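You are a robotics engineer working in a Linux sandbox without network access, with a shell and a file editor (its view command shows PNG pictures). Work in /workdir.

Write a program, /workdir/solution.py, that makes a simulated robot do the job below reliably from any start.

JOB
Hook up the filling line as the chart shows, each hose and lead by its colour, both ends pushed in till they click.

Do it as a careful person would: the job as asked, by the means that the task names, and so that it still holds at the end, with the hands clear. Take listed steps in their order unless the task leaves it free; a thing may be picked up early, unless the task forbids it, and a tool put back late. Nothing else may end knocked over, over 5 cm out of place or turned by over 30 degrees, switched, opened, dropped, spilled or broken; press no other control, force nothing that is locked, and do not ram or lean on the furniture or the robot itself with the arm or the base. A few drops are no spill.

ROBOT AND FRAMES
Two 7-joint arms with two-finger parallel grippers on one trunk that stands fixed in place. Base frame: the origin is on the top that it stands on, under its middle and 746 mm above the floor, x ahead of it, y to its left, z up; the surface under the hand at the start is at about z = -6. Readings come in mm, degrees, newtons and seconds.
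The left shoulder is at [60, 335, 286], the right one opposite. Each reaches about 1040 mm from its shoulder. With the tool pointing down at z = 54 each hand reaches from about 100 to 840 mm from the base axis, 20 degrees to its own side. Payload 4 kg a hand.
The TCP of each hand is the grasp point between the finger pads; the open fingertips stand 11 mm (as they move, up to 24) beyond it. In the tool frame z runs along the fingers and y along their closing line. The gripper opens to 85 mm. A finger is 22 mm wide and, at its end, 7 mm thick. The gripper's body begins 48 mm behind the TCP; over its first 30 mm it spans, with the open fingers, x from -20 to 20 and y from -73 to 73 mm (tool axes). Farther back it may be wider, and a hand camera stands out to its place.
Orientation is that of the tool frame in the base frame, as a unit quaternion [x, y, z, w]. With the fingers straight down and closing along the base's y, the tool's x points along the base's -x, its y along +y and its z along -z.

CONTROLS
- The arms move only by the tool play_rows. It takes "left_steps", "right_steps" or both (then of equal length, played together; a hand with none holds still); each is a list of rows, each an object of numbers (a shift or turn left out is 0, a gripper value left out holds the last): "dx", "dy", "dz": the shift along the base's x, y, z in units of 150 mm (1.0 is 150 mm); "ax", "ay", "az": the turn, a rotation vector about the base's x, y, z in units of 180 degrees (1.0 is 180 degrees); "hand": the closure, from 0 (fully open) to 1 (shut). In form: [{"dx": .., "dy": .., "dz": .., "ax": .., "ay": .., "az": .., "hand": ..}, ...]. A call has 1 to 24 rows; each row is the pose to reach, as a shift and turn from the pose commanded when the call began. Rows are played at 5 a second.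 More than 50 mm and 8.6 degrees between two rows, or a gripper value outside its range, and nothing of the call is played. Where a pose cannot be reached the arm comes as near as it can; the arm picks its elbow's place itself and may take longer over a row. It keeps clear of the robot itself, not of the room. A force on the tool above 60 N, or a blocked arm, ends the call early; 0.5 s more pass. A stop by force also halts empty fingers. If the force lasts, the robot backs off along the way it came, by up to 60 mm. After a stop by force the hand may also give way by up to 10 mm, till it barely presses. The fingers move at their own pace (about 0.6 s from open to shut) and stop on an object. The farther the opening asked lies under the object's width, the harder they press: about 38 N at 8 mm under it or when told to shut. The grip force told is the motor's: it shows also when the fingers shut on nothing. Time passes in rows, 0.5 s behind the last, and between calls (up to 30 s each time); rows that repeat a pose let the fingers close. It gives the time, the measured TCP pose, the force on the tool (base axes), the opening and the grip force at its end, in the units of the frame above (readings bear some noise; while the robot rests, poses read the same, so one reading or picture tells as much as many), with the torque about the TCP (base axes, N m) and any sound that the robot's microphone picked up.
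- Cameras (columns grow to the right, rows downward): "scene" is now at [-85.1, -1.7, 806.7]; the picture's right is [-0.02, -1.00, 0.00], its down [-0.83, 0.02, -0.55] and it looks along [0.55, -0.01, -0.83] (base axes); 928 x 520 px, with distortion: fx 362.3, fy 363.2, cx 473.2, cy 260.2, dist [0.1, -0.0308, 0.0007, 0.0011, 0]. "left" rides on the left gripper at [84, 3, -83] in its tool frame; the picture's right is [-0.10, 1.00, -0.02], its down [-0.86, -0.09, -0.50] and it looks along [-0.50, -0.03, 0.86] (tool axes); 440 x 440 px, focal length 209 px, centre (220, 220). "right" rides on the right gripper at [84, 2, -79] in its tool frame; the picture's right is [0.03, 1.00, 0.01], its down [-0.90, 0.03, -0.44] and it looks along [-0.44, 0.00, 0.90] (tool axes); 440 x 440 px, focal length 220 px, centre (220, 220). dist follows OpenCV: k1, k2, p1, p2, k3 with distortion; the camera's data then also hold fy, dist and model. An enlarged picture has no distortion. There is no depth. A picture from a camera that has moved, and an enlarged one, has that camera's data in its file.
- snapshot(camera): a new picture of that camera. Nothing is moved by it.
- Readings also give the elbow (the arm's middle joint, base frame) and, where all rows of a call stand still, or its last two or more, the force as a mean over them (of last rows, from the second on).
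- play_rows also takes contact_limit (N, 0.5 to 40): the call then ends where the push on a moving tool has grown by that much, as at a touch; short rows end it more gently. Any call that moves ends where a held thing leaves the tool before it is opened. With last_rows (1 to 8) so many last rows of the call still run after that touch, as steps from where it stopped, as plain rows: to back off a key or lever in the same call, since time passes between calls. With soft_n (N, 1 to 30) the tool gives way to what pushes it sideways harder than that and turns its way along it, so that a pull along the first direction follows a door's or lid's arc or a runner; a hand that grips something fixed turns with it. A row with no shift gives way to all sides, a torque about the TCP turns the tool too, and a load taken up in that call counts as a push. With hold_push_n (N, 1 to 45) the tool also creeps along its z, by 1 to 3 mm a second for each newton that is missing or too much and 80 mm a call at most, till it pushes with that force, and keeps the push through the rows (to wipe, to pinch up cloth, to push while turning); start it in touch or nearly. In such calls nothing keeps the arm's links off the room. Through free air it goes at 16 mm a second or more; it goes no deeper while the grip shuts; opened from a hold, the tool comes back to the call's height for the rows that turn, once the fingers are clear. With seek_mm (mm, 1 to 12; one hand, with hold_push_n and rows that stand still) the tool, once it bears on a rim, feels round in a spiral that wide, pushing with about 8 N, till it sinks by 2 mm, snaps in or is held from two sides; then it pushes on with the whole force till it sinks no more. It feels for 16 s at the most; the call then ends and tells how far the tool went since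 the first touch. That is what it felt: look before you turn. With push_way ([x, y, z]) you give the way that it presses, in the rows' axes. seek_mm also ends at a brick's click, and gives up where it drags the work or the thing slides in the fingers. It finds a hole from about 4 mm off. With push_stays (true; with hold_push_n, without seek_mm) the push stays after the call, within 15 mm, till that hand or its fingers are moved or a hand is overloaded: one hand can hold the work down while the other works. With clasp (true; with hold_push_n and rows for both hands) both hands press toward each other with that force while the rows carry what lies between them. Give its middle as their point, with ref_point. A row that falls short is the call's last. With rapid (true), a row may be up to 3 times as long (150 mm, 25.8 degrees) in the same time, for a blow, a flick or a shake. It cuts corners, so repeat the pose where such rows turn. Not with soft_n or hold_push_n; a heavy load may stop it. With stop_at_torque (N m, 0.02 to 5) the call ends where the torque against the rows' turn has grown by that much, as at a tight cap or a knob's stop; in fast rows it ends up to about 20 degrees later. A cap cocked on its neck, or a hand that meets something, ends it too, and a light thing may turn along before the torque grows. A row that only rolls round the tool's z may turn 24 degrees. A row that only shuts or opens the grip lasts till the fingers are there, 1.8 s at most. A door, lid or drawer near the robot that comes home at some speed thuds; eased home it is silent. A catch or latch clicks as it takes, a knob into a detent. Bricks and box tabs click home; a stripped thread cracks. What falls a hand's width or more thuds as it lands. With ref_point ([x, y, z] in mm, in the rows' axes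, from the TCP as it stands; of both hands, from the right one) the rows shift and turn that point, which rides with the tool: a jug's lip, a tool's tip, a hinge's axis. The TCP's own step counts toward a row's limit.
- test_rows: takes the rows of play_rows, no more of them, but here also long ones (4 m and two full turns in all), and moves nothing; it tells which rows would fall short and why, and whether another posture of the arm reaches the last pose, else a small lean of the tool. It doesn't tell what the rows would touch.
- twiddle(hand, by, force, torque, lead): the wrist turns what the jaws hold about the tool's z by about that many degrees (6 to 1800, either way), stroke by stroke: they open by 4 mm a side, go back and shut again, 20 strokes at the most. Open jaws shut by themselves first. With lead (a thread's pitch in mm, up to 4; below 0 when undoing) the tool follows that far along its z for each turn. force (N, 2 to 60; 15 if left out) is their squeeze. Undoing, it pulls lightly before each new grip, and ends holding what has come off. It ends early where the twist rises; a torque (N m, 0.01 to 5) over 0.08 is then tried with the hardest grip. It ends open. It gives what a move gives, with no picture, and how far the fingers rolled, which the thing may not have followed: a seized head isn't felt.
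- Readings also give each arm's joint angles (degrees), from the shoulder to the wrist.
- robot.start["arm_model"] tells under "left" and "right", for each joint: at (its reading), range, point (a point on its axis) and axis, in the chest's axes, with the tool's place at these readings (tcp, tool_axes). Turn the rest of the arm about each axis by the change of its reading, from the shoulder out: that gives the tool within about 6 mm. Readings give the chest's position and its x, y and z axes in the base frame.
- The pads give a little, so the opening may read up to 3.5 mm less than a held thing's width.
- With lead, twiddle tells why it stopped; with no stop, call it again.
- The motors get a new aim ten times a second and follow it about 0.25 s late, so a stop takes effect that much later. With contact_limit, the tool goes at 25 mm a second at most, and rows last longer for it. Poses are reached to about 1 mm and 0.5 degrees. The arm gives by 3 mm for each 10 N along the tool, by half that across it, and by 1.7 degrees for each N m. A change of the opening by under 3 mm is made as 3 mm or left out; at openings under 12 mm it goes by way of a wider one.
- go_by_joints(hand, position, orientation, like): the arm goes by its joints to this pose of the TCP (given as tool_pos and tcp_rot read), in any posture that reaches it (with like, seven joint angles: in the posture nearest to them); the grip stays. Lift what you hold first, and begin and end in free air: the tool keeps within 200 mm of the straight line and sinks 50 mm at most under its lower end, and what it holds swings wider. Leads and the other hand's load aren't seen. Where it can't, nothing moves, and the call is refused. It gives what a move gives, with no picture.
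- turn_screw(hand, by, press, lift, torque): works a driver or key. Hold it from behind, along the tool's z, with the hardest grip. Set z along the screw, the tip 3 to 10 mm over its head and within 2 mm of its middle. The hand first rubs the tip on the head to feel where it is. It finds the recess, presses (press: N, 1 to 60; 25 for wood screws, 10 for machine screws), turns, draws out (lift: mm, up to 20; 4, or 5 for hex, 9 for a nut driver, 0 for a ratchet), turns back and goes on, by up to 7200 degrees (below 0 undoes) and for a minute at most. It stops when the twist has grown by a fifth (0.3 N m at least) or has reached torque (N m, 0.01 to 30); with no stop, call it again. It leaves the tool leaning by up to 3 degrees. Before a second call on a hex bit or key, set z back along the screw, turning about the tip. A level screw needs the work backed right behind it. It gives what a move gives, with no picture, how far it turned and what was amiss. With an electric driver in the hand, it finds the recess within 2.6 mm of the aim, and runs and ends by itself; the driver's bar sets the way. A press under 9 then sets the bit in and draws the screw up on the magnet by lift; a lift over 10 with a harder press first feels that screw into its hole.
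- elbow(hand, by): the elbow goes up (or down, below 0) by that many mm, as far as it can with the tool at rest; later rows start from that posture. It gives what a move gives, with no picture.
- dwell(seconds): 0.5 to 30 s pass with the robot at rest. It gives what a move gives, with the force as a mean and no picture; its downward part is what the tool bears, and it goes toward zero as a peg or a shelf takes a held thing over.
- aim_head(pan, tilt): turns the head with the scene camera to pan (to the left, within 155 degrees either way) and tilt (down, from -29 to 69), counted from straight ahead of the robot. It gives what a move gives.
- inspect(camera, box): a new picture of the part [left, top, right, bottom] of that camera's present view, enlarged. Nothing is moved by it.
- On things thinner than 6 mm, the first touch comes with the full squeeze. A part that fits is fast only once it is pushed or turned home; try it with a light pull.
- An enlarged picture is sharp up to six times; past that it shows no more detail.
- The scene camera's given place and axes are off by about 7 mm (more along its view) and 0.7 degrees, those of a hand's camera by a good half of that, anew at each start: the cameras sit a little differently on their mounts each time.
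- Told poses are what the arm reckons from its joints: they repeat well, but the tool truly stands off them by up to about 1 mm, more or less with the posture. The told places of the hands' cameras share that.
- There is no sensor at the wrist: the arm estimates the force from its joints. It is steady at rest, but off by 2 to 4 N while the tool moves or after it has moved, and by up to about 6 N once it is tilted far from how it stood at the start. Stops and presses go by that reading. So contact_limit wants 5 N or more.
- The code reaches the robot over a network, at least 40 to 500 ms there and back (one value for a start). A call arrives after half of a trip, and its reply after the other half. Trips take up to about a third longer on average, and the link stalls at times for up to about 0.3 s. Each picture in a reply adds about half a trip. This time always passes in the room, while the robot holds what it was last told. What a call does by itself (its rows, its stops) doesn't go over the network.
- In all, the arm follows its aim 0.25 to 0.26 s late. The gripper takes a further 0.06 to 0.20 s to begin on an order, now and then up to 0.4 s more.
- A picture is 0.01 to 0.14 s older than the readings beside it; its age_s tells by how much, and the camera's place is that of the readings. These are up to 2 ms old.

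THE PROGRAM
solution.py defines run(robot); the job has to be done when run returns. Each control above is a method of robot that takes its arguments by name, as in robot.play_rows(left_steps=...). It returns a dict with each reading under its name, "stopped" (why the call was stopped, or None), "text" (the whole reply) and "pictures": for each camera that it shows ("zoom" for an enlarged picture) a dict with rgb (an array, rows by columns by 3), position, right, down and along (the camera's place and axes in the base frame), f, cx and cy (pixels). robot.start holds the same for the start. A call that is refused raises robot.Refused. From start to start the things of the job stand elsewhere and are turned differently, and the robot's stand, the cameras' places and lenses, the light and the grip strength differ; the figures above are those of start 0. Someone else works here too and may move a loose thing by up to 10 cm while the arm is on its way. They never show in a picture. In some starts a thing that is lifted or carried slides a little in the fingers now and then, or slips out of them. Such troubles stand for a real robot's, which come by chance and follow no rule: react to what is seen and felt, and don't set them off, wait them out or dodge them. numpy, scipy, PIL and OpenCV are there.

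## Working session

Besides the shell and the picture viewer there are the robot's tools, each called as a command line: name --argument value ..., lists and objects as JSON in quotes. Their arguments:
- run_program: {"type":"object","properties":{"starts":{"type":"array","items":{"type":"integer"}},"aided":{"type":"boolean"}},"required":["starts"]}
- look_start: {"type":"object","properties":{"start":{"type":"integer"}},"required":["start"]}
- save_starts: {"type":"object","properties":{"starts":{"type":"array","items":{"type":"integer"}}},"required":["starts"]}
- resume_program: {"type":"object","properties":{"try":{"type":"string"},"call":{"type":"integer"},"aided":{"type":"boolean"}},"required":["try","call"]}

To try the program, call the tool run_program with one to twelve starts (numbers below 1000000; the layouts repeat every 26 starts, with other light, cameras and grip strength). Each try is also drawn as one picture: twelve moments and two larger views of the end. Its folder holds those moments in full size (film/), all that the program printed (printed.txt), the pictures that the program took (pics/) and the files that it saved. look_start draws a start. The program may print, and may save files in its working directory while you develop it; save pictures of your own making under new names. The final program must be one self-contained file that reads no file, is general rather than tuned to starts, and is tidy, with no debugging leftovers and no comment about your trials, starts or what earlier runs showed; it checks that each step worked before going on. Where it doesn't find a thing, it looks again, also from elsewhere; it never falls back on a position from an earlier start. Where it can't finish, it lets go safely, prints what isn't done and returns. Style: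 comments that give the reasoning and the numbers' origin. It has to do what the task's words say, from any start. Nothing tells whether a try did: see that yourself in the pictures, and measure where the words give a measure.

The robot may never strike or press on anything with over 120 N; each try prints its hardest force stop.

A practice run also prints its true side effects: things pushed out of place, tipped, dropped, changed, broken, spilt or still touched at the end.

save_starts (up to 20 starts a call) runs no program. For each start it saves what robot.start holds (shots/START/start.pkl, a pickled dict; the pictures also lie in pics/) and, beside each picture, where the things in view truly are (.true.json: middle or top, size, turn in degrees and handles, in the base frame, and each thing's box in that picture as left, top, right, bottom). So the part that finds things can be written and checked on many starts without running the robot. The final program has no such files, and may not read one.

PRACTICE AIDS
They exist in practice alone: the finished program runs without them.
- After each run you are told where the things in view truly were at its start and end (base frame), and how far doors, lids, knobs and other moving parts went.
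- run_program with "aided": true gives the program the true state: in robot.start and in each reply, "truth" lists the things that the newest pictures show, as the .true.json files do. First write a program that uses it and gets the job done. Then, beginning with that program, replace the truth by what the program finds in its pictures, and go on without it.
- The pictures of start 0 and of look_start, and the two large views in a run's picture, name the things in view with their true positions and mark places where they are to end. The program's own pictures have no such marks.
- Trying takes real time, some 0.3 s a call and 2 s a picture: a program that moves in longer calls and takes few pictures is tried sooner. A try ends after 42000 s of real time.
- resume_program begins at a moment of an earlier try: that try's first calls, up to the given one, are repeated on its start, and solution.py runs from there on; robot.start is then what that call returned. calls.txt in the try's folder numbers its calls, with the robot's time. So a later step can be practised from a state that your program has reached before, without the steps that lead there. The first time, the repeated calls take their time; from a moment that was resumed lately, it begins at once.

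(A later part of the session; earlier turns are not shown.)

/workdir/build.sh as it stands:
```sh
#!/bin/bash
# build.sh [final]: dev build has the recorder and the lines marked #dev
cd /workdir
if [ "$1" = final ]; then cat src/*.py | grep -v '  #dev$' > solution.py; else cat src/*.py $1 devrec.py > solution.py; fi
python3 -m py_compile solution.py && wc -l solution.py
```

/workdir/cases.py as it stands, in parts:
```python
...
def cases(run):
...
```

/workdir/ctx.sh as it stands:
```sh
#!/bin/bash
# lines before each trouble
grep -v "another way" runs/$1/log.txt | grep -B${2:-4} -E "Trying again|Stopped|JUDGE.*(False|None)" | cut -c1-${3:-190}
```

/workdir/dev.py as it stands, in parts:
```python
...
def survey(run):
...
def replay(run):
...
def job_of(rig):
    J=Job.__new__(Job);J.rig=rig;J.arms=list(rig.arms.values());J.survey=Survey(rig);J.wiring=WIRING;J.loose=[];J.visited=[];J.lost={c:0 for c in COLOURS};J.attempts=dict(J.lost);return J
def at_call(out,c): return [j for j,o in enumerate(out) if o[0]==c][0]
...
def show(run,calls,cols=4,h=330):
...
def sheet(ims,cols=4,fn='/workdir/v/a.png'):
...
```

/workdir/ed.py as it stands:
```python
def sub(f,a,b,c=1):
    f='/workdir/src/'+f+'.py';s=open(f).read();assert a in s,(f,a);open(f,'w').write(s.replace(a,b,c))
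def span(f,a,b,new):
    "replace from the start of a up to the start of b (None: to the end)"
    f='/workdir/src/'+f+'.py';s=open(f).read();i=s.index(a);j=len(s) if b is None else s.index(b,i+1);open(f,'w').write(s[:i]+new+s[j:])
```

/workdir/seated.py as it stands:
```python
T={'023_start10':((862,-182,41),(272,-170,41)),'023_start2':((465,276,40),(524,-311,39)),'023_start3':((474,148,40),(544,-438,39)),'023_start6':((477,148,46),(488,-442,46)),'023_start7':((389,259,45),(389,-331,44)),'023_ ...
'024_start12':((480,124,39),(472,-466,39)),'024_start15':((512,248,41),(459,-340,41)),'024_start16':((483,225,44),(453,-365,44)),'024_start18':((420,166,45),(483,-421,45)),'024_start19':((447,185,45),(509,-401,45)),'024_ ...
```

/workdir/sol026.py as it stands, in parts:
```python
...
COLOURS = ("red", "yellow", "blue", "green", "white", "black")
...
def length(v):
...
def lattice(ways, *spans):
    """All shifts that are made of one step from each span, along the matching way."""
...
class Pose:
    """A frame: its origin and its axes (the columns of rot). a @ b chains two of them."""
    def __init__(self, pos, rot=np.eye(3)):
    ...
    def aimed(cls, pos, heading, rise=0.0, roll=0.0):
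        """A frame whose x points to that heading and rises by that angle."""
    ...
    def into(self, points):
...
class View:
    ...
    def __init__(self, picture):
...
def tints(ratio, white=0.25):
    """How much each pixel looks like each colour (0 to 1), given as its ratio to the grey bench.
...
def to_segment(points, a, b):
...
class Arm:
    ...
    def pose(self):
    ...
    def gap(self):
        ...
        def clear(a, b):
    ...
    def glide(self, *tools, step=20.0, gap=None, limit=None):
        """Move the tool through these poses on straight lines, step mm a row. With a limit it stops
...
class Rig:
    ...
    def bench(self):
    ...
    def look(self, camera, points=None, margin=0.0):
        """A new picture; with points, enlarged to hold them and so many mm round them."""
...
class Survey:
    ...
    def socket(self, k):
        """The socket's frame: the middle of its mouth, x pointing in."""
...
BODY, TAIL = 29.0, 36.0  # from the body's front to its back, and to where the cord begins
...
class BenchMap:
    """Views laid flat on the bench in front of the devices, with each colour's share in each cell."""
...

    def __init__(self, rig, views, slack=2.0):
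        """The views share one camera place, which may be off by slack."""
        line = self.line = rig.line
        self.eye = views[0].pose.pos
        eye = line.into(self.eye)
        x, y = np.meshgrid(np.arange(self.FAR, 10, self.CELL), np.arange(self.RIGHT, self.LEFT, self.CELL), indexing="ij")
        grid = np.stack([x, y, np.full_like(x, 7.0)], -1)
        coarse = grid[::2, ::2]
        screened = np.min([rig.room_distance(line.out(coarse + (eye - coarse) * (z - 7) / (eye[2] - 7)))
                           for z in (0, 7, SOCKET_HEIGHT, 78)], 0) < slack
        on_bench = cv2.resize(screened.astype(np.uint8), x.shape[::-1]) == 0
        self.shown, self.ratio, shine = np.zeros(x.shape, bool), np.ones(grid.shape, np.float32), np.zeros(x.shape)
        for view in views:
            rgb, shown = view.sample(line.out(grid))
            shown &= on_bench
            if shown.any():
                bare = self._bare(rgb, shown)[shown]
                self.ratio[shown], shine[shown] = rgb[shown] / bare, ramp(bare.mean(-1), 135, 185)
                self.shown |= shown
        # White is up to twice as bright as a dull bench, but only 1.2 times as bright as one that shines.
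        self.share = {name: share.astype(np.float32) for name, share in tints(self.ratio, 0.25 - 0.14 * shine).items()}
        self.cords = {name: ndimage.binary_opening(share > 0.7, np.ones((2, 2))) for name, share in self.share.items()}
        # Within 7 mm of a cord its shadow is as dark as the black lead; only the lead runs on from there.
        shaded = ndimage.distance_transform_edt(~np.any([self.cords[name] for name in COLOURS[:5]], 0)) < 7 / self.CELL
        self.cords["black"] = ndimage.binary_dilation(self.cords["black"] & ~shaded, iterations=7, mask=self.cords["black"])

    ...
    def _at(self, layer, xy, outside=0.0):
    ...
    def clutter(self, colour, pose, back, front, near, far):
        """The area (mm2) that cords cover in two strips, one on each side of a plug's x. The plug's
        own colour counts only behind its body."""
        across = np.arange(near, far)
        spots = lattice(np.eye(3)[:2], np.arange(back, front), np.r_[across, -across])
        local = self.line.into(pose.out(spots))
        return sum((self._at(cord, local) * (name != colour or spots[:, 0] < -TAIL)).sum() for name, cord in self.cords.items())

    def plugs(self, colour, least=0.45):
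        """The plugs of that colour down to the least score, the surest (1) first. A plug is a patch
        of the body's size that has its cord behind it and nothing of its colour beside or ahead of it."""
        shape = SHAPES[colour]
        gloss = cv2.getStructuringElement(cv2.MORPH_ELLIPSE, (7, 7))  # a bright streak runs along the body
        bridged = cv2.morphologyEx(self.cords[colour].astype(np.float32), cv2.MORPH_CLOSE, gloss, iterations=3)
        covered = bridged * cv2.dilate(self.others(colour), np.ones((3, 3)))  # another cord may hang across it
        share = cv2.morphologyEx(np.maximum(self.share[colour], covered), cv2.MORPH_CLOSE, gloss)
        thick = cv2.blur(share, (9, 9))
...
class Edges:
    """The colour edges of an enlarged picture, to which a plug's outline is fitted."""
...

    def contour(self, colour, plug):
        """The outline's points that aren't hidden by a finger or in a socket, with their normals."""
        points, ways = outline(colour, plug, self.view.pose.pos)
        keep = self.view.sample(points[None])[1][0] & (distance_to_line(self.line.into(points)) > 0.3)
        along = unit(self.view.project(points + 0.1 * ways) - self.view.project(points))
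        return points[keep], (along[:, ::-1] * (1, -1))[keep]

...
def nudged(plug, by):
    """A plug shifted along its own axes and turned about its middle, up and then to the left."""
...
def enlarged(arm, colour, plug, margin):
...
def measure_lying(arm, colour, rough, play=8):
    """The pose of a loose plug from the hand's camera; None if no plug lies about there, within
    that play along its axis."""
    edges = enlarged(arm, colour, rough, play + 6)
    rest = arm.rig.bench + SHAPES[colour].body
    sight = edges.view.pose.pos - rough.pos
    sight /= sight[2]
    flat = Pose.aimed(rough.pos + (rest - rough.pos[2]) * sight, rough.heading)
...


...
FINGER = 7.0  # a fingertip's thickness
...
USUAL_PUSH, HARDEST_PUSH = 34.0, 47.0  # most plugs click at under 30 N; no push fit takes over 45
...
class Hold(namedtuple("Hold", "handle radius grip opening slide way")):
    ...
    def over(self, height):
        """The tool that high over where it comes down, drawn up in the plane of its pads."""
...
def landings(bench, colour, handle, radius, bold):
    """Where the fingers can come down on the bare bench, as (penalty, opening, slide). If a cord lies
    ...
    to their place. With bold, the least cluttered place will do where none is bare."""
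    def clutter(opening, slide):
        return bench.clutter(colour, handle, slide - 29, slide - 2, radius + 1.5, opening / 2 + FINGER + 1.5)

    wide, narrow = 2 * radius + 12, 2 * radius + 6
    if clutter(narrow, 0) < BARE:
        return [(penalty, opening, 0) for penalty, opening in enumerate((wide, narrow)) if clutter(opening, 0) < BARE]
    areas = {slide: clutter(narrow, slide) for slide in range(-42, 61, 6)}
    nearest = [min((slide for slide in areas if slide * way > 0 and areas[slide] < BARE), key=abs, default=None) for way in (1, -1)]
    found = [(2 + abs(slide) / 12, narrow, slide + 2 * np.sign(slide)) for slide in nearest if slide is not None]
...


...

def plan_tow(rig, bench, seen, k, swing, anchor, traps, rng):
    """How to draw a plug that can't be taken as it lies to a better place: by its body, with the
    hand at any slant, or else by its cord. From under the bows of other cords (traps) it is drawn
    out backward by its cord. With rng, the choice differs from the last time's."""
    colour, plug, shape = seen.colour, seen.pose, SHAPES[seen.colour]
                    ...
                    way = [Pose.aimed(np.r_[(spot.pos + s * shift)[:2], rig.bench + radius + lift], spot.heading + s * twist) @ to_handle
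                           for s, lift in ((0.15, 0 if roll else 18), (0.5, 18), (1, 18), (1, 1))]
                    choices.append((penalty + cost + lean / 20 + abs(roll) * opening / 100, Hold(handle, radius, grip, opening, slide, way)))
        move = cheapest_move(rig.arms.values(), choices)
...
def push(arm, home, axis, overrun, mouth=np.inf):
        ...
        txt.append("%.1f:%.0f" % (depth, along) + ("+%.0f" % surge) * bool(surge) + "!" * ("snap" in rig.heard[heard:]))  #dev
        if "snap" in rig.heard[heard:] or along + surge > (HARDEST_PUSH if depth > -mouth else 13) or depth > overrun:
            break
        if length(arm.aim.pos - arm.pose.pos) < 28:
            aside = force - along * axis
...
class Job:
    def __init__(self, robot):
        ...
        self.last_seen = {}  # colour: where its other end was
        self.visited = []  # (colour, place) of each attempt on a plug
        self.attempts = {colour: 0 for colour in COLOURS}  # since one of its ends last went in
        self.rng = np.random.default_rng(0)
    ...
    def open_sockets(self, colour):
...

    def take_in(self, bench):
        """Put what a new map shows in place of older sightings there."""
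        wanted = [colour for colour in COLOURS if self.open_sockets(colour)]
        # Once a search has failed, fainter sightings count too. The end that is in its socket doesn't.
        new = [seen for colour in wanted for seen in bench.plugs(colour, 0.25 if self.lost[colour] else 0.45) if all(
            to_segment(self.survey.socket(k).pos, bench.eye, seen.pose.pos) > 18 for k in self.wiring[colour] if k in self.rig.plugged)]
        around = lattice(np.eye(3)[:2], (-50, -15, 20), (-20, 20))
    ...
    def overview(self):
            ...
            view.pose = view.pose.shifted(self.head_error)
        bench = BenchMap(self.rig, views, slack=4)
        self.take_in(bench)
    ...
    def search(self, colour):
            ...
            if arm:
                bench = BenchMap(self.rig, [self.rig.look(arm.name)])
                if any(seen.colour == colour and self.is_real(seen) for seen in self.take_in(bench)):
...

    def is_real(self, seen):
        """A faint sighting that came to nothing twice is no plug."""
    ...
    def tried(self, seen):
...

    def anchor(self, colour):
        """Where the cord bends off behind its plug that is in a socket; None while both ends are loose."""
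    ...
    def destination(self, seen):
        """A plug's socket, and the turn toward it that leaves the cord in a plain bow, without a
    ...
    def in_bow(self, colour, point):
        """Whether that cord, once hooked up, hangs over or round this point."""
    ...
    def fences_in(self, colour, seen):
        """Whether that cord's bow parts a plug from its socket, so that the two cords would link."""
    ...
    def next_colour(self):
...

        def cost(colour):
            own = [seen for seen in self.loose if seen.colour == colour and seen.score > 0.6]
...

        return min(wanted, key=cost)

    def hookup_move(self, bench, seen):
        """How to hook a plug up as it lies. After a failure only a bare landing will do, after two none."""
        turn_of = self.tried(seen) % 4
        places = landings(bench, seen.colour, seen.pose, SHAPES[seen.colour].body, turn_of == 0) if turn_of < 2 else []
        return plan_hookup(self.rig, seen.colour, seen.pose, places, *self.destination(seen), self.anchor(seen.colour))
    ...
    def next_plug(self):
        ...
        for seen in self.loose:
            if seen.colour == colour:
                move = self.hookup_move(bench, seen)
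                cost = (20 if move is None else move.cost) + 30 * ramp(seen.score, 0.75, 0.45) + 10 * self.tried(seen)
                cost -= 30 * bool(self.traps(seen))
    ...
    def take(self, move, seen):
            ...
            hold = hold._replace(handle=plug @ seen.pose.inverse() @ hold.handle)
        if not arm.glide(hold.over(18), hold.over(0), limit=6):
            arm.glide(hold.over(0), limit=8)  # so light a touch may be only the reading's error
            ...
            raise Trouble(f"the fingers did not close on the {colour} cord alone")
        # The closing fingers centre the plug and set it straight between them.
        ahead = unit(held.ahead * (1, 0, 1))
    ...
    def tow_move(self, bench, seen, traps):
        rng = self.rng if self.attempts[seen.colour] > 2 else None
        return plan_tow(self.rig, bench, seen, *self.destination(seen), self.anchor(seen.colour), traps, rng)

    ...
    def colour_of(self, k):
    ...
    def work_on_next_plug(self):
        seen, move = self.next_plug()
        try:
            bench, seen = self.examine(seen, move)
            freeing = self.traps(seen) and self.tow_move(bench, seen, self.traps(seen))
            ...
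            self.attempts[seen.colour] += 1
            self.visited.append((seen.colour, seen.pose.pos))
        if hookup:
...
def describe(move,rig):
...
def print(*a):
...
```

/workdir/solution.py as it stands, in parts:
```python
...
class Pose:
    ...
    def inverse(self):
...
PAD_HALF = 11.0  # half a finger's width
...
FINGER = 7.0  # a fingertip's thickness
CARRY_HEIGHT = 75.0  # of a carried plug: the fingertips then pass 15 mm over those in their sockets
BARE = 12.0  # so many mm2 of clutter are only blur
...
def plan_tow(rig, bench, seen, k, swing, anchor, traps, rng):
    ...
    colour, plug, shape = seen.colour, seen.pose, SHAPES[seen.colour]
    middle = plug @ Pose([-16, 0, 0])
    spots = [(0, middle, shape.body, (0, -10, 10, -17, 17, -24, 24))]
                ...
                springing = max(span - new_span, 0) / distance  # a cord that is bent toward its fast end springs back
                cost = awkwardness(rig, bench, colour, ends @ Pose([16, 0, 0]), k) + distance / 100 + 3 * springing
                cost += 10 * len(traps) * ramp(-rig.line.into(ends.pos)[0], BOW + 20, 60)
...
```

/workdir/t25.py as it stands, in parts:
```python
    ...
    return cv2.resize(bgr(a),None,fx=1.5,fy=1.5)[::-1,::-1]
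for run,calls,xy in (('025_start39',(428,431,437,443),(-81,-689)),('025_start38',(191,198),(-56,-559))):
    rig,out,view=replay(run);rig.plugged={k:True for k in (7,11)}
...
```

```bash
cd /workdir && grep -B9 "JUDGE SWITCH" runs/027_start1026/log.txt | cut -c1-260; echo ==== ; grep -E "NEXT|TOW|HOOK|Trying|JUDGE|lying black" runs/027_start39/log.txt | cut -c1-140 | head -90
```

```text
  lying white [ 343.9 -368.6    2.3] h-108.9 r-3.0 3.4 0.87
  lying white [ 348.2 -363.9    2.1] h-110.3 r-0.3 3.1 0.83
  lying white [ 349.2 -366.    -0.7] h-110.2 r2.1 0.4 0.7
  took right gap 14.1 grip 50.2 off [ 0.73 -1.6   0.59]
  held [-1.5  0.1  0.8] h-0.1 r0.9 0.88
  hole [-0.   -0.28 -0.09]
  push cap 31 [ 0.6 -0.8] -16.9:0 -13.6:1 -11.2:3 -9.3:4 -7.0:5 -6.1:8 -5.4:11 -2.3:10! [ 0.3 -0.2]
  disc [-0.  -0.2  0.2] 0.89
  standout [-1.8  0.1  0.6] h0.0 r1.6 0.98
  JUDGE SWITCH START True
--
  JUDGE PUMP POWER True
  disc [0.  0.  0.6] 0.8
  standout [0.1 0.2 0.1] h-0.5 r0.2 1.0
  JUDGE NOZZLES A True
  disc [-0.  -0.2  0.6] 0.81
  standout [0.  0.3 0.1] h-0.8 r0.3 0.99
  JUDGE NOZZLES B True
  disc [-0.   0.4  1. ] 0.9
  standout [-1.4  0.2  0.1] h0.1 r0.2 0.96
  JUDGE SWITCH START True
====
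NEXT red [(27, [-112.0, -233.0], 'right'), (17, [-57.0, 23.0], 'left')] call 37
  HOOK left URN OUT swing -82 at [-56.  32.   8.] h82 lean 10 roll -8 endroll -0 open 22 slide 0 cost 8.1 to [-120.   -0.]
  JUDGE URN OUT True
NEXT red [(6, [-243.0, -95.0], 'right')] call 69
  HOOK right FILTER IN swing 148 at [-243.  -86.    8.] h-148 lean 10 roll 0 endroll 0 open 28 slide 0 cost 4.5 to [ -70. -100.]
  JUDGE FILTER IN True
NEXT yellow [(28, [-162.0, -102.0], 'right'), (11, [-53.0, 131.0], 'left')] call 106
  HOOK left FILTER OUT swing -66 at [-55. 138.   8.] h66 lean 10 roll 0 endroll 0 open 28 slide 0 cost 2.4 to [-120. -150.]
  JUDGE FILTER OUT True
NEXT yellow [(9, [-222.0, -256.0], 'right')] call 139
  HOOK right PUMP IN swing 140 at [-220. -247.   11.] h-140 lean 10 roll 0 endroll 0 open 22 slide 14 cost 8.0 to [ -70. -220.]
  JUDGE PUMP IN True
NEXT blue [(10, [-301.0, 103.0], 'right'), (6, [-205.0, -224.0], 'left')] call 176
  HOOK left NOZZLES A swing 37 at [-204. -215.    8.] h-37 lean 10 roll 0 endroll 0 open 28 slide 0 cost 3.6 to [-120. -475.]
  JUDGE NOZZLES A True
NEXT blue [(5, [-297.0, -280.0], 'left')] call 212
  HOOK left PUMP A swing -127 at [-298. -272.    8.] h127 lean 10 roll 0 endroll 0 open 28 slide 0 cost 2.9 to [-120. -265.]
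  JUDGE PUMP A True
NEXT green [(6, [-297.0, -355.0], 'left')] call 246
  HOOK left PUMP B swing -80 at [-298. -346.    8.] h80 lean 10 roll 0 endroll 0 open 28 slide 0 cost 2.7 to [-120. -310.]
  JUDGE PUMP B True
NEXT green [(9, [-316.0, -500.0], 'left')] call 281
  HOOK left NOZZLES B swing 134 at [-315. -496.    8.] h-134 lean 10 roll 0 endroll -15 open 28 slide 0 cost 5.8 to [-120. -520.]
  JUDGE NOZZLES B True
NEXT black [(21, [-89.0, -376.0], 'left'), (18, [-262.0, -774.0], 'right')] call 323
  lying black [ 222.5 -584.3    0.7] h-128.4 r-3.1 2.1 1.0
  HOOK right BATTERY POWER swing 127 at [-260. -767.    7.] h-127 lean 10 roll 0 endroll 0 open 26 slide 0 cost 5.6 to [-120. -665.]
  lying black [ 222.8 -584.5   -0.1] h-128.6 r-2.1 1.4 1.0
  JUDGE BATTERY POWER True
NEXT black [(7, [-97.0, -352.0], 'right')] call 359
  lying black [ 395.6 -176.2   -0.8] h82.3 r-0.2 0.7 0.92
  HOOK right PUMP POWER swing -84 at [ -98. -352.    7.] h84 lean 10 roll 0 endroll 0 open 26 slide 0 cost 4.5 to [ -70. -405.]
  lying black [ 395.7 -176.1   -0.8] h82.1 r0.1 0.7 0.93
Trying again, since a finger came down on something beside the black cord.
NEXT black [(58, [-97.0, -363.0], None)] call 374
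  lying black [ 395.5 -175.5   -2.4] h82.4 r-1.5 -0.9 0.92
  HOOK right PUMP POWER swing -84 at [ -98. -352.    7.] h84 lean 10 roll 0 endroll 0 open 26 slide 0 cost 5.6 to [ -70. -405.]
  lying black [ 395.7 -175.9   -1.1] h82.1 r0.6 0.4 0.91
Trying again, since a finger came down on something beside the black cord.
NEXT black [(40, [-97.0, -353.0], None)] call 394
  lying black [ 395.5 -175.2   -2.1] h82.4 r-0.3 -0.6 0.91
  TOW right r 7 at [ -98. -352.    7.] h84 lean 0 roll 0 endroll 0 open 26 slide 0 cost 4.6 to [-176. -407.] []
  lying black [ 395.6 -175.1   -1.8] h82.2 r2.5 -0.3 0.88
Trying again, since a finger came down on something beside the black cord.
NEXT black [(50, [-99.0, -352.0], None)] call 411
  lying black [ 395.4 -175.3   -2.1] h82.4 r-0.8 -0.6 0.95
  TOW right r 7 at [ -98. -352.    7.] h84 lean 0 roll 0 endroll 0 open 26 slide 0 cost 5.8 to [-176. -407.] []
  lying black [ 395.7 -175.4   -1.8] h82.2 r2.5 -0.3 0.89
Trying again, since a finger came down on something beside the black cord.
NEXT black [(49, [-97.0, -353.0], 'right')] call 428
  lying black [ 395.9 -176.5   -0.6] h82.3 r-1.6 0.9 0.92
  HOOK right PUMP POWER swing -84 at [ -98. -352.    7.] h84 lean 10 roll 0 endroll 0 open 26 slide 0 cost 4.7 to [ -70. -405.]
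  lying black [ 395.9 -175.7   -1.2] h82.2 r0.5 0.3 0.92
Trying again, since a finger came down on something beside the black cord.
NEXT black [(60, [-99.0, -353.0], 'right')] call 445
  lying black [ 395.8 -176.1   -0.5] h82.3 r-0.3 1.0 0.92
  HOOK right PUMP POWER swing -84 at [ -98. -352.    7.] h84 lean 10 roll 0 endroll 0 open 26 slide 0 cost 4.7 to [ -70. -405.]
  lying black [ 395.7 -176.1   -1. ] h82.2 r0.7 0.5 0.91
Trying again, since a finger came down on something beside the black cord.
NEXT black [(80, [-97.0, -353.0], None)] call 462
  lying black [ 395.4 -175.3   -1.5] h82.4 r1.0 -0.0 0.87
  TOW right r 7 at [ -98. -352.    7.] h84 lean 0 roll 0 endroll 0 open 26 slide 0 cost 4.9 to [-176. -407.] []
  lying black [ 395.8 -175.3   -1.7] h82.2 r1.9 -0.2 0.88
Trying again, since a finger came down on something beside the black cord.
NEXT white [(22, [-132.0, -313.0], 'left'), (18, [-77.0, -716.0], 'right')] call 476
  HOOK right SWITCH START swing 78 at [ -77. -707.   11.] h-78 lean 10 roll 0 endroll 0 open 20 slide 8 cost 5.9 to [-120. -590.]
  JUDGE SWITCH START True
NEXT white [(4, [-123.0, -287.0], 'left')] call 512
  HOOK left PUMP START swing -64 at [-122. -281.   11.] h64 lean 10 roll 0 endroll 0 open 26 slide 0 cost 1.9 to [-120. -360.]
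  JUDGE PUMP START True
NEXT black [(17, [-84.0, -313.0], 'right')] call 548
  lying black [ 410.2 -137.5   -0. ] h63.4 r-0.4 1.5 0.68
  HOOK right PUMP POWER swing -65 at [ -84. -313.    7.] h65 lean 10 roll 0 endroll 0 open 20 slide -24 cost 16.0 to [ -70. -405.]
  lying black [ 409.8 -138.6   -0.1] h63.5 r-1.2 1.4 0.89
Trying again, since a finger came down on something beside the black cord.
NEXT black [(20, [-74.0, -317.0], 'right')] call 565
  lying black [ 419.4 -140.1   -0. ] h64.2 r-0.2 1.5 0.95
  HOOK right PUMP POWER swing -66 at [ -75. -315.    7.] h66 lean 10 roll 0 endroll 0 open 20 slide -8 cost 6.5 to [ -70. -405.]
  lying black [ 419.3 -140.2   -0.5] h64.1 r-0.8 1.0 0.96
Trying again, since a finger came down on something beside the black cord.
NEXT black [(55, [-70.0, -334.0], None)] call 579
  lying black [ 425.5 -142.3   -0.9] h59.7 r0.6 0.6 0.87
  TOW right r 7 at [ -69. -318.    7.] h61 lean 0 roll 0 endroll 0 open 20 slide -14 cost 13.7 to [-148. -376.] []
  lying black [ 425.3 -143.1   -0.5] h59.8 r-0.1 1.0 0.95
  lying black [ 426.9 -144.5   -0.8] h59.0 r-2.2 0.7 0.88
NEXT black [(53, [-93.0, -314.0], None)] call 603
  lying black [ 398.2 -134.6   -2.9] h67.7 r-2.2 -1.4 0.56
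  lying black [ 385.2 -158.4   -2.7] h60.1 r-3.4 -1.2 0.39
  lying black [ 392.6 -156.3    3.8] h49.3 r-11.0 5.2 0.47
Trying again, since the black plug is not where it was seen.
```

```bash
cd /workdir && rm -f v/a.png && cat > t26.py <<'E'
from dev import *
run='027_start39'
ims=show(run,[358,362,363,366,377,378,397,551,555,568,582,606,607],h=420)
sheet(ims[:9],3)
log=pickle.load(open(f'runs/{run}/log.pkl','rb'));d=survey(run)
for c in list(range(363,371))+list(range(398,408)):
    n,a,r=log[c]
    h='left' if 'left_steps' in a else 'right'
    if n=='play_rows': print(run,c,n,h,d['L'].into(r[h+'_tool_pos']),r[h+'_wrist_force'],r[h+'_wrist_torque'],r[h+'_finger_gap'],(r['stopped'] or '')[:20])
E
python3 t26.py
```

```text
027_start39 365 play_rows right [-100.17 -371.94  106.39] [-0.5, 0.2, 0.8] [0.14, -0.34, 0.1] 26.6 
027_start39 366 play_rows right [-100.38 -371.65   54.29] [0.3, -0.8, 1.1] [0.08, -0.14, 0.12] 26.6 
027_start39 368 play_rows right [ -99.79 -371.13   32.09] [2.0, 0.7, 2.2] [0.14, -0.16, 0.1] 26.6 stopped in row 2 (ri
027_start39 369 play_rows right [ -99.78 -371.43   31.39] [2.0, 0.6, 3.2] [-0.12, -0.08, 0.03] 26.6 stopped in row 1 (ri
027_start39 370 play_rows right [ -99.98 -371.43  123.99] [0.0, -1.5, 2.0] [0.3, -0.29, -0.02] 26.6 
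027_start39 399 play_rows right [ -99.99 -367.53  104.39] [-1.1, 0.7, 1.6] [0.04, -0.29, 0.07] 26.6 
027_start39 400 play_rows right [ -99.7  -367.42   52.49] [-1.5, -0.1, 1.2] [0.03, -0.47, 0.05] 26.6 
027_start39 402 play_rows right [ -99.2  -367.21   32.99] [0.1, 1.5, 3.7] [0.19, -0.41, -0.09] 26.6 stopped in row 2 (ri
027_start39 403 play_rows right [-100.27 -368.44   28.09] [-0.1, 1.7, 9.3] [0.06, -0.24, 0.17] 27.4 
027_start39 404 play_rows right [-101.26 -368.87  125.09] [-1.6, -0.7, 1.1] [0.13, -0.33, -0.25] 26.6 
```

View /workdir/v/a.png

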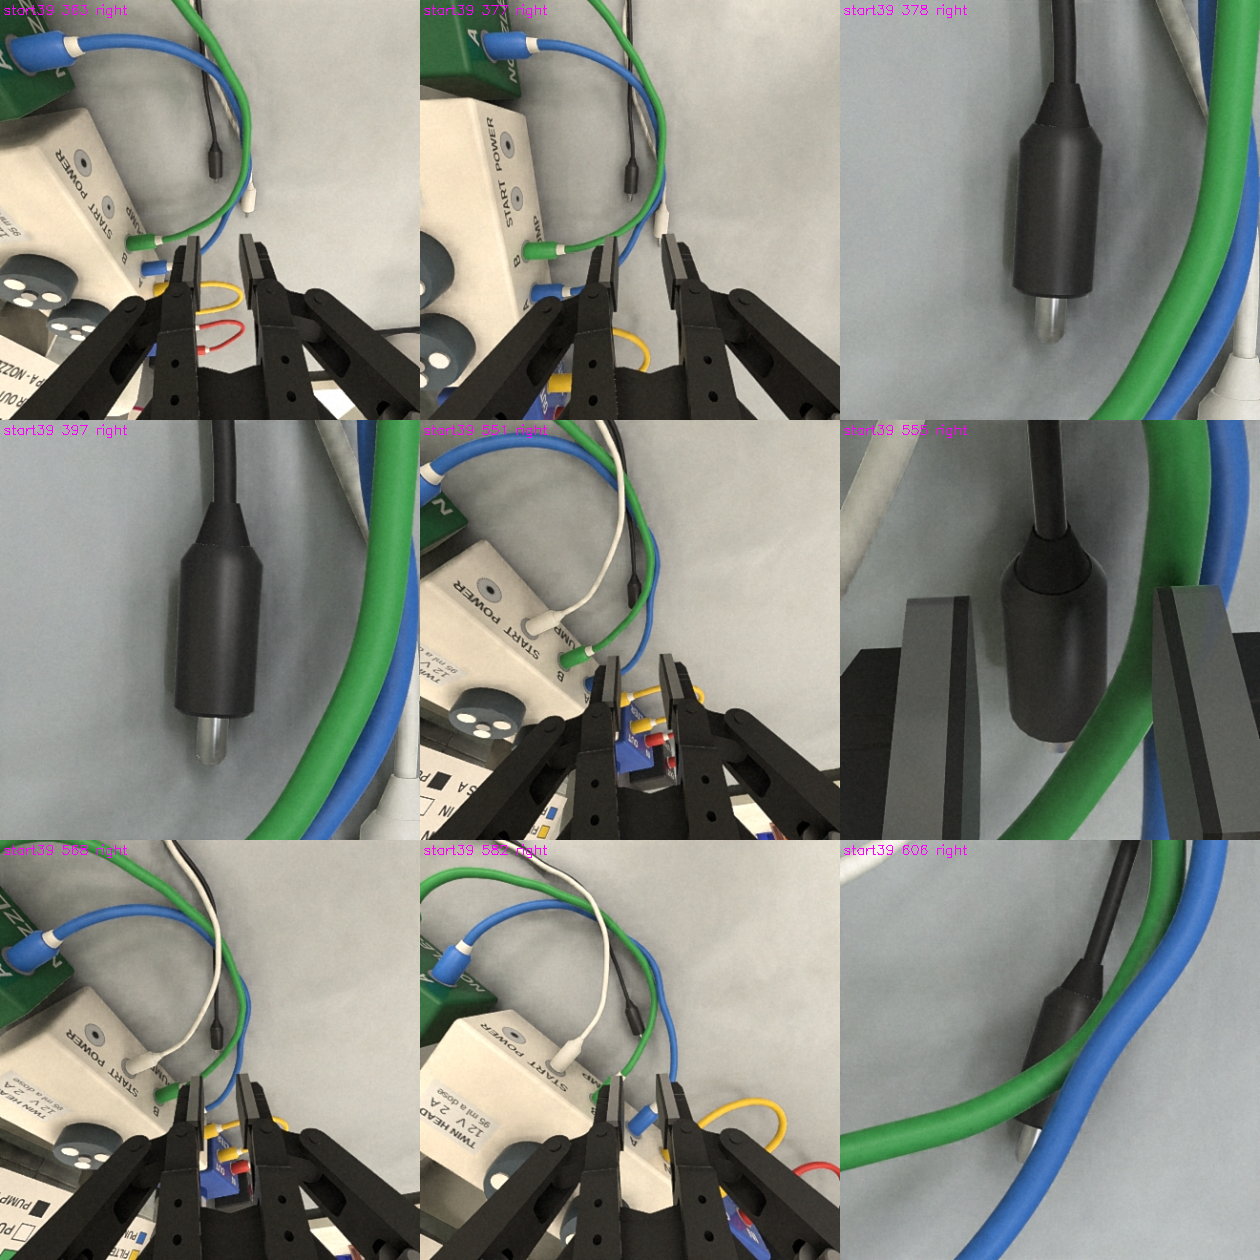

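```bash
cd /workdir && sed -n '/call 579/,$p' runs/027_start39/log.txt | grep -vE "disc|standout|JUDGE" | cut -c1-130 | head -40; for s in 1024 1028; do echo == $s; ./ctx.sh 027_start$s 7 130; done; grep -A12 "NEXT red" runs/027_start1018/log.txt | grep -E "NEXT|HOOK|TOW|Trying" | cut -c1-150
```

```text
NEXT black [(55, [-70.0, -334.0], None)] call 579
  lying black [ 425.5 -142.3   -0.9] h59.7 r0.6 0.6 0.87
  TOW right r 7 at [ -69. -318.    7.] h61 lean 0 roll 0 endroll 0 open 20 slide -14 cost 13.7 to [-148. -376.] []
  lying black [ 425.3 -143.1   -0.5] h59.8 r-0.1 1.0 0.95
  STOP 588 stopped in row 2 (right hand): the force on the tool changed by as much as was asked; the  None
  lying black [ 426.9 -144.5   -0.8] h59.0 r-2.2 0.7 0.88
  took right gap 14.4 grip 40.7 off [-1.66  2.33 -0.04]
  STOP 593 stopped in row 5 (right hand): the force on the tool changed by as much as was asked; the  None
NEXT black [(53, [-93.0, -314.0], None)] call 603
  lying black [ 398.2 -134.6   -2.9] h67.7 r-2.2 -1.4 0.56
  lying black [ 385.2 -158.4   -2.7] h60.1 r-3.4 -1.2 0.39
  lying black [ 392.6 -156.3    3.8] h49.3 r-11.0 5.2 0.47
Trying again, since the black plug is not where it was seen.
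Trying again, since a black plug is not to be found.
NEXT black [(87, [-94.0, -317.0], 'right'), (36, [-107.0, -543.0], 'right')] call 635
  lying black [ 380.8 -363.    -7.6] h-73.6 r-3.6 -6.1 0.34
  lying black [ 380.8 -363.    -7.6] h-73.6 r-3.6 -6.1 0.34
  lying black [ 384.3 -369.   -21.7] h-67.7 r-37.2 -20.2 0.38
Trying again, since the black plug is not where it was seen.
NEXT black [(60, [-91.0, -316.0], 'right'), (45, [-103.0, -551.0], 'right'), (52, [-120.0, -394.0], 'right')] call 646
  lying black [ 388.6 -372.1   -6.7] h-58.6 r-0.5 -5.2 0.35
  lying black [ 377.4 -353.5    4.1] h-74.9 r-0.9 5.6 0.35
  lying black [ 380.4 -360.2  -11.3] h-72.9 r-9.1 -9.8 0.43
Trying again, since the black plug is not where it was seen.
Trying again, since a black plug is not to be found.
Trying again, since a black plug is not to be found.
Not done: PUMP POWER.
 wall 1334 {'play_rows': [313, 780.8], 'go_by_joints': [202, 308.4], 'aim_head': [1, 0.8], 'snapshot': [60, 36.4], 'inspect': [145
== 1024
  lying red [905.    1.2   4.8] h27.8 r-3.3 1.6 0.94
  took left gap 15.9 grip 40.8 off [-0.53 -0.2   0.2 ]
  STOP 175 stopped in row 1 (left hand): the force on the tool changed by as much as was asked; the c None
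NEXT red [(25, [-273.0, -68.0], None), (20, [-26.0, -76.0], None)] call 181
  lying red [ 769.1 -177.5    3.5] h-113.8 r-4.6 0.3 0.04
  lying red [ 770.8 -166.5    3.5] h-89.4 r-1.0 0.3 0.03
  lying red [ 768.1 -179.     3.6] h-123.2 r-2.6 0.4 0.05
Trying again, since the red plug is not where it was seen.
== 1028
  disc [0.  0.2 1.4] 0.88
  standout [-0.3  0.   0.1] h0.3 r0.2 1.0
  JUDGE PUMP IN True
NEXT yellow [(35, [-257.0, -156.0], 'left'), (27, [-41.0, -179.0], 'left')] call 319
  lying yellow [640.9 -86.3  -0.7] h-92.8 r0.0 0.0 0.0
  lying yellow [ 653.6 -115.6   -1.6] h-55.3 r-16.7 -0.9 0.05
  lying yellow [ 654.  -107.8    2.9] h-89.6 r2.0 3.7 0.03
Trying again, since the yellow plug is not where it was seen.
NEXT yellow [(37, [-257.0, -156.0], 'left'), (37, [-41.0, -179.0], 'left')] call 327
  lying yellow [640.9 -86.3  -0.7] h-92.8 r0.0 0.0 0.0
  lying yellow [ 654.5 -115.5   -1.8] h-64.8 r-17.3 -1.1 0.06
  lying yellow [ 653.3 -106.4    4.6] h-82.8 r7.0 5.3 0.04
Trying again, since the yellow plug is not where it was seen.
NEXT red [(41, [-39.0, -211.0], 'left'), (49, [-162.0, 24.0], 'left')] call 39
  HOOK left FILTER IN swing 66 at [ -31. -207.    8.] h-66 lean 20 roll 8 endroll 0 open 22 slide 0 cost 11.4 to [-120. -100.]
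NEXT red [(19, [-181.0, 49.0], 'left')] call 77
  HOOK left URN OUT swing -105 at [-175.   48.    8.] h105 lean 30 roll 0 endroll 15 open 22 slide 30 cost 25.7 to [-70.   0.]
Trying again, since the fingers did not get beside the red plug.
NEXT red [(13, [-260.0, -63.0], 'left')] call 100
  HOOK left URN OUT swing -161 at [-251.  -61.   10.] h161 lean 20 roll 0 endroll 30 open 28 slide 0 cost 13.9 to [-70.   0.]
NEXT white [(18, [-94.0, -257.0], 'right'), (10, [-56.0, -647.0], 'right')] call 141
```

```bash
cd /workdir && python3 - <<'E'
from ed import *
# raised cords and failed landings
sub('g_cords','''    def __init__(self, rig, views, slack=2.0):
        """The views share one camera place, which may be off by slack."""
        line = self.line = rig.line
        self.eye = views[0].pose.pos
''','''    def __init__(self, rig, views, slack=2.0, hung=(), snags=()):
        """The views share one camera place, which may be off by slack. hung: the colours that hang
        from a socket; snags: (place, opening) where the fingers came down in vain."""
        line = self.line = rig.line
        self.eye, self.hung, self.snags = views[0].pose.pos, hung, snags
''')
span('g_cords','''        own colour counts only behind its body."""''','    def plugs(','''        own colour counts only behind its body. A cord that hangs may be at any height."""
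        across = np.arange(near, far)
        spots = lattice(np.eye(3)[:2], np.arange(back, front), np.r_[across, -across])
        points, area = pose.out(spots), 0.0
        sight = (self.eye - points) / (self.eye - points)[:, 2:]
        for name, cord in self.cords.items():
            heights = (0, 12, 24) if name in self.hung and name != colour else [0]
            cover = np.max([self._at(cord, self.line.into(points + height * sight)) for height in heights], 0)
            area += (cover * (name != colour or spots[:, 0] < -TAIL)).sum()
        return area

''')
sub('i_move','''        return bench.clutter(colour, handle, slide - 29, slide - 2, radius + 1.5, opening / 2 + FINGER + 1.5)
''','''        snagged = any(length(place - handle.out([slide, 0, 0])) < 8 and opening >= width for place, width in bench.snags)
        return bench.clutter(colour, handle, slide - 29, slide - 2, radius + 1.5, opening / 2 + FINGER + 1.5) + 500 * snagged
''')
sub('i_move','''                           for s, lift in ((0.15, 0 if roll else 18), (0.5, 18), (1, 18), (1, 1))]
''','''                           for s, lift in (((0, 55), (0.5, 55), (1, 55), (1, 1)) if among_bows and not slack else
                                           ((0.15, 0 if roll else 18), (0.5, 18), (1, 18), (1, 1)))]
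''')
sub('i_move','def plan_tow(rig, bench, seen, k, swing, anchor, traps, rng):','def plan_tow(rig, bench, seen, k, swing, anchor, among_bows, traps, rng):')
sub('i_move','''From under the bows of other cords (traps) it is drawn
    out backward by its cord. With rng''','''Among the bows of other cords it is lifted over
    them, or from under them (traps) drawn out backward by its cord. With rng''')
sub('i_move','''With rng, the choice differs from the last time's.''','''With rng, the choice varies.''')
sub('k_job','''        return plan_tow(self.rig, bench, seen, *self.destination(seen), self.anchor(seen.colour), traps, rng)''','''        among_bows = any(not self.open_sockets(colour) and self.in_bow(colour, seen.pose.pos) for colour in COLOURS)
        return plan_tow(self.rig, bench, seen, *self.destination(seen), self.anchor(seen.colour), among_bows, traps, rng)''')
sub('k_job','''        self.visited = []  # (colour, place) of each attempt on a plug
''','''        self.visited = []  # (colour, place, whether a plug was there) of each attempt
        self.snags = []  # where the fingers came down in vain since they last took something
''')
sub('k_job','''    def take_in(self, bench):''','''    def map_of(self, views, slack=2.0):
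        return BenchMap(self.rig, views, slack, [self.colour_of(k) for k in self.rig.plugged], self.snags)

    def take_in(self, bench):''')
sub('k_job','BenchMap(self.rig, views, slack=4)','self.map_of(views, slack=4)')
sub('k_job','BenchMap(self.rig, [self.rig.look(arm.name)])','self.map_of([self.rig.look(arm.name)])',2)
sub('k_job','''to_segment(self.survey.socket(k).pos, bench.eye, seen.pose.pos) > 18 for k in self.wiring[colour] if k in self.rig.plugged)]''','''to_segment(self.survey.socket(k).out([-20, 0, 0]), bench.eye, seen.pose.pos) > 25
            for k in self.wiring[colour] if k in self.rig.plugged)]''')
span('k_job','    def is_real(','    def anchor(','''    def visits(self, seen):
        """For each earlier attempt at a sighting's place: whether a plug was there."""
        return [there for colour, place, there in self.visited if colour == seen.colour and length(place - seen.pose.pos) < 25]

    def is_real(self, seen):
        """A faint sighting that came to nothing twice is no plug."""
        return self.visits(seen).count(False) < (4 if seen.score > 0.7 else 2)

''')
sub('k_job','turn_of = self.tried(seen) % 4','turn_of = len(self.visits(seen)) % 4')
sub('k_job','if turn_of < 2 else []','if turn_of < 3 else []')
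sub('k_job','After a failure only a bare landing will do, after two none.','After a failure only a bare landing will do, after three none.')
sub('k_job','''            if seen.colour == colour:
                move''','''            if seen.colour == colour and self.is_real(seen):
                move''')
sub('k_job','+ 10 * self.tried(seen)','+ 10 * len(self.visits(seen))')
sub('k_job','''        if not arm.glide(hold.over(18), hold.over(0), limit=6):''','''        self.snags.append((hold.handle.out([hold.slide, 0, 0]), hold.opening))
        if not arm.glide(hold.over(18), hold.over(0), limit=6):''')
sub('k_job','''        # The closing fingers centre''','''        self.snags.clear()
        # The closing fingers centre''')
sub('k_job','''        seen, move = self.next_plug()
        try:
''','''        (seen, move), bench = self.next_plug(), None
        try:
''')
sub('k_job','self.visited.append((seen.colour, seen.pose.pos))','self.visited.append((seen.colour, seen.pose.pos, bench is not None))')
# order
span('k_job','        def cost(colour):','        return min(wanted, key=cost)','''        sure = [seen for seen in self.loose if seen.score > 0.6]
        under = {(seen.colour, other) for seen in sure for other in seen.under}

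        def cost(colour):
            return (-10 * (self.anchor(colour) is not None) + 2.5 * max(self.attempts[colour] - 3, 0) + 15 * self.lost[colour]
                    + 4 * any((colour, other) in under and (other, colour) not in under for other in wanted)
                    + 2 * sum(int(self.in_bow(colour, seen.pose.pos)) + self.fences_in(colour, seen) for seen in sure if seen.colour != colour)
                    - np.mean([self.rig.line.into(seen.path)[:, 0].mean() for seen in sure if seen.colour == colour] or [-500]) / 100)

''')
sub('k_job','''if self.open_sockets(colour)]

        sure =''','''if self.open_sockets(colour)]
        sure =''')
# hoses across a plug
sub('h_fit','''    edges = enlarged(arm, colour, rough, play + 6)
''','''    edges = enlarged(arm, colour, rough, play + 6)
    edges.hide_hoses(but=colour)
''')
sub('h_fit','''    def contour(self, colour, plug):
        """The outline's points that aren't hidden by a finger or in a socket, with their normals."""''','''    def hide_hoses(self, but):
        """Mark the other hoses, which may hang across a plug that lies on the bench."""
        rgb = cv2.blur(self.view.rgb, (5, 5)) + 1.0
        shares = tints(rgb / np.median(rgb[::8, ::8], axis=(0, 1)))
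        hoses = np.any([shares[name] > 0.7 for name in COLOURS[:4] if name != but], 0).astype(np.uint8)
        self.view.hidden |= cv2.dilate(hoses, np.ones((3, 3)), iterations=int(self.scale / 2) + 1)

    def contour(self, colour, plug):
        """The outline's points that aren't hidden or in a socket, with their normals."""''')
# follow through after the click
sub('j_plug','''        if "snap" in rig.heard[heard:] or along + surge > (HARDEST_PUSH if depth > -mouth else 13) or depth > overrun:
            break
''','''        if along + surge > (HARDEST_PUSH if depth > -mouth else 13) or depth > overrun:
            break
        # It may click up to 2 mm before its shoulder bears; a moderate push closes that gap.
        if "snap" in rig.heard[heard:] and (depth > -1 or along > 22 or surge):
            break
''')
E
grep -h "  push cap" runs/02[3-7]_*/log.txt | grep -o "[-0-9.]*:[-0-9+]*!" | awk -F: '{print $1, $2}' | sort -n | head -40 | tr '\n' ';'
cat > t26.py <<'E'
import dev
from cases import *
rig,out,view=replay('027_start39')
v=view(at_call(out,606));p=Pose.aimed([398,-134,0],66);dev.enlarged=lambda *a:Edges(v,rig.line,p.pos);measure_lying(rig.arms['left'],'black',p)
rig.plugged={k:True for k in (0,1,2,3,4,5,8,9,11)};p=Pose.aimed([395.6,-176.2,-.8],82.3)
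for c in (363,377):
    m=BenchMap(rig,[view(at_call(out,c))],2,['green','blue']);print(landings(m,'black',p,7,True))
    m.snags=[(p.pos,20)];print(landings(m,'black',p,7,True))
bad=0;n=0;dev.print=lambda *a:0
for run in ('027_start1024','027_start1028','027_start1022','025_start38','024_start12','024_start20'):
    rig,out,view,res=cases(run);log=pickle.load(open(f'runs/{run}/log.pkl','rb'))
    for col,p,j,h,pl in res:
        if log[out[j+1][0]][0]!='inspect': continue
        v=view(j+1);h0=v.hidden.mean();dev.enlarged=lambda *a:Edges(v,rig.line,p.pos);q=measure_lying(rig.arms['left'],col,nudged(p,[4,2,0,0,5]));n+=1
        if q is None or length((q.pos-p.pos)[:2])>1.2 or v.hidden.mean()-h0>.15: print(run,out[j+1][0],col,q and (q.pos-p.pos),v.hidden.mean()-h0)
print(n)
E
python3 t26.py
```

```text
-3.2 15!;-3.1 20!;-3.1 23!;-3.0 18!;-2.7 13!;-2.7 21!;-2.6 16!;-2.6 19!;-2.5 18!;-2.5 27!;-2.4 10!;-2.4 16!;-2.4 20!;-2.3 10!;-2.3 8!;-2.2 15!;-2.2 16!;-2.2 25!;-2.2 6!;-2.2 9!;-2.1 24!;-2.1 8!;-2.0 13!;-2.0 14!;-2.0 16!;-2.0 18!;-2.0 19!;-2.0 20!;-2.0 20!;-2.0 21!;-2.0 22!;-2.0 25!;-1.9 11!;-1.9 24!;-1.9 25!;-1.8 14!;-1.8 15!;-1.8 16!;-1.8 16!;-1.8 17!;  lying black [ 398.3 -134.6   -2. ] h67.6 r-1.1 -0.5 0.85
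[(0, 26, 0), (1, 20, 0)]
[(3.0, 20, np.int64(14)), (3.0, 20, np.int64(-14)), (12, 20, -12)]
[(0, 26, 0), (1, 20, 0)]
[(3.0, 20, np.int64(14)), (3.0, 20, np.int64(-14)), (12, 20, -12)]
027_start1024 128 red [-1.99 -0.29 -3.31] 0.0
027_start1024 166 red [ 1.25 -1.24 -0.74] 0.10860537190082645
027_start1024 216 red [-1.06  2.41 -3.69] 0.048744834710743805
027_start1024 364 green [-1.28  1.19 -2.38] 0.0
027_start1024 400 blue [-1.89 -0.22 -2.94] 0.07731404958677686
027_start1024 441 blue [ 1.2   0.47 -2.19] 0.024524793388429753
027_start1024 479 yellow [ 1.24 -0.23 -2.22] 0.0
027_start1028 43 red [ 1.26 -0.68 -1.85] 0.0
027_start1028 106 red [-1.9  -0.05 -3.05] 0.0
027_start1028 287 yellow [-1.93  0.36 -3.39] 0.0
027_start1028 418 green [-1.22  0.48 -2.33] 0.0
027_start1028 457 blue [-1.15 -1.54 -2.82] 0.0
027_start1022 41 red [-0.18 -1.46 -2.46] 0.0
027_start1022 79 red [-0.43  2.06 -2.94] 0.1259400826446281
027_start1022 150 white [ 0.9  -1.46 -3.47] 0.0
027_start1022 212 black [-0.15 -1.53 -2.31] 0.0
027_start1022 244 yellow [ 0.87  1.85 -3.25] 0.0
027_start1022 389 blue [-0.27 -1.2  -2.12] 0.0
027_start1022 430 blue [-0.84  0.95 -1.88] 0.0
025_start38 44 green [ 0.22  1.42 -2.21] 0.0
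025_start38 81 green [-0.08 -1.36 -2.04] 0.0
025_start38 211 white [-2.15  0.64 -3.62] 0.0
025_start38 244 white [ 1.81 -0.99 -3.31] 0.14830578512396694
025_start38 277 blue [-0.29 -1.26 -2.32] 0.0
025_start38 349 yellow [-0.09  1.78 -2.91] 0.003946280991735537
025_start38 422 red [ 0.06  0.12 -0.7 ] 0.1618440082644628
025_start38 474 red [-1.26  0.66 -1.71] 0.0
024_start12 44 green [ 0.26  1.2  -2.  ] 0.0
024_start12 82 green [-0.3  -2.18 -3.02] 0.0
024_start12 212 blue [-0.55 -1.28 -2.47] 0.0
024_start12 250 blue [-0.85  1.44 -2.68] 0.0
024_start12 287 yellow [-0.05  2.3  -3.36] 0.0
024_start12 322 yellow [-0.27 -1.97 -3.26] 0.0
024_start12 389 red [-0.86  1.38 -2.6 ] 0.0
024_start12 499 white [ 0.12 -0.09  0.31] 0.22697314049586778
024_start12 537 white [ 0.43 -0.45 -3.17] 0.16255681818181816
024_start20 207 red [ 0.54  1.63 -2.46] 0.0
024_start20 243 red [-1.42 -0.39 -2.64] 0.08663739669421487
024_start20 279 yellow [ 1.12  1.82 -2.81] 0.0
024_start20 391 green [-0.88 -1.19 -2.2 ] 0.0
024_start20 435 blue [ 0.43  1.44 -2.06] 0.0
80
```

```bash
cd /workdir && python3 - <<'E'
from ed import *
sub('i_move','''    def clutter(opening, slide):
''','''    wide, narrow = 2 * radius + 12, 2 * radius + 6

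    def clutter(opening, slide):
        outside = opening / 2 + FINGER + (5 if opening == wide else 1.5)  # wide only where there is room to spare
''')
sub('i_move','radius + 1.5, opening / 2 + FINGER + 1.5) + 500 * snagged\n\n    wide, narrow = 2 * radius + 12, 2 * radius + 6\n','radius + 1.5, outside) + 500 * snagged\n\n')
s=open('dev.py').read().replace("J.visited=[];","J.visited=[];J.snags=[];J.last_seen={};J.rng=np.random.default_rng(0);");open('dev.py','w').write(s)
E
cat > t14.py <<'E'
# smoke test of the planning branches
import dev
from dev import *
dev.print=lambda *a:print(*a);dev.save_map=lambda *a:0
class REC: log=[]
dev.REC=REC
rig,out,view=replay('027_start39');L=rig.line;J=job_of(rig)
for c,pl in ((37,()),(176,(0,1,2,3)),(246,(0,1,2,3,4,8)),(359,(0,1,2,3,4,8,5,9,11))):
    rig.plugged={k:True for k in pl};j=at_call(out,c);m=J.map_of([view(j-1),view(j)],4);J.take_in(m);J.overview=lambda:m;s,mv=J.next_plug()
m=J.map_of([view(at_call(out,363))]);s=m.plugs('black')[0]
for t in range(5):
    mv=J.hookup_move(m,s);print(t,mv and describe(mv,rig),J.is_real(s))
    if not mv: mv=J.tow_move(m,s,[]);print('  tow',mv and (mv.hold.radius,describe(mv,rig)))
    J.visited.append(('black',s.pose.pos,True));J.snags.append((mv.hold.handle.out([mv.hold.slide,0,0]),mv.hold.opening))
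E
python3 t14.py && ./build.sh
```

```text
NEXT black [(7, [-91.0, -370.0], 'left')] call -1
NEXT black [(7, [-91.0, -370.0], 'left')] call -1
NEXT black [(18, [-91.0, -370.0], 'left')] call -1
NEXT black [(9, [-97.0, -352.0], 'right')] call -1
0 at [ -99. -350.    7.] h90 lean 10 roll 0 endroll 0 open 26 slide 0 cost 4.7 to [ -70. -405.] True
1 at [ -99. -350.    7.] h90 lean 10 roll 0 endroll 0 open 20 slide 0 cost 5.7 to [ -70. -405.] True
2 at [ -99. -350.    7.] h90 lean 10 roll 0 endroll 0 open 20 slide 14 cost 7.6 to [ -70. -405.] True
3 None True
  tow (7, 'at [ -99. -382.    7.] h-90 lean 0 roll 0 endroll 0 open 26 slide 0 cost 5.7 to [-192. -433.]')
4 at [ -99. -350.    7.] h90 lean 10 roll 0 endroll 0 open 20 slide -14 cost 7.7 to [ -70. -405.] True
1958 solution.py
```

```bash
cd /workdir && python3 - <<'E'
from ed import *
sub('i_move',"CARRY_HEIGHT = 75.0","PINCH = Pose([-5 - PAD_HALF, 0, 0])  # the middle of the pads on a plug\nCARRY_HEIGHT = 75.0")
sub('i_move','handle.out([slide, 0, 0])) < 8','(handle @ PINCH).out([slide, 0, 0])) < 8')
sub('k_job','hold.handle.out([hold.slide, 0, 0])','(hold.handle @ PINCH).out([hold.slide, 0, 0])')
sub('i_move','plug @ Pose([-16, 0, 0])','plug @ PINCH')
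sub('i_move','@ Pose([16, 0, 0])','@ PINCH.inverse()',2)
E
sed -i 's/mv.hold.handle.out/(mv.hold.handle@PINCH).out/' t14.py; python3 t14.py | tail -4 && ./build.sh && cp solution.py sol028.py && cp -r src src028
```

```text
2 at [ -99. -350.    7.] h90 lean 10 roll 0 endroll 0 open 20 slide 14 cost 7.6 to [ -70. -405.] True
3 None True
  tow (7, 'at [ -99. -350.    7.] h90 lean 0 roll 0 endroll 0 open 20 slide -14 cost 7.2 to [-176. -405.]')
4 at [ -99. -350.    7.] h90 lean 10 roll 0 endroll 0 open 20 slide -26 cost 8.7 to [ -70. -405.] True
1959 solution.py
```

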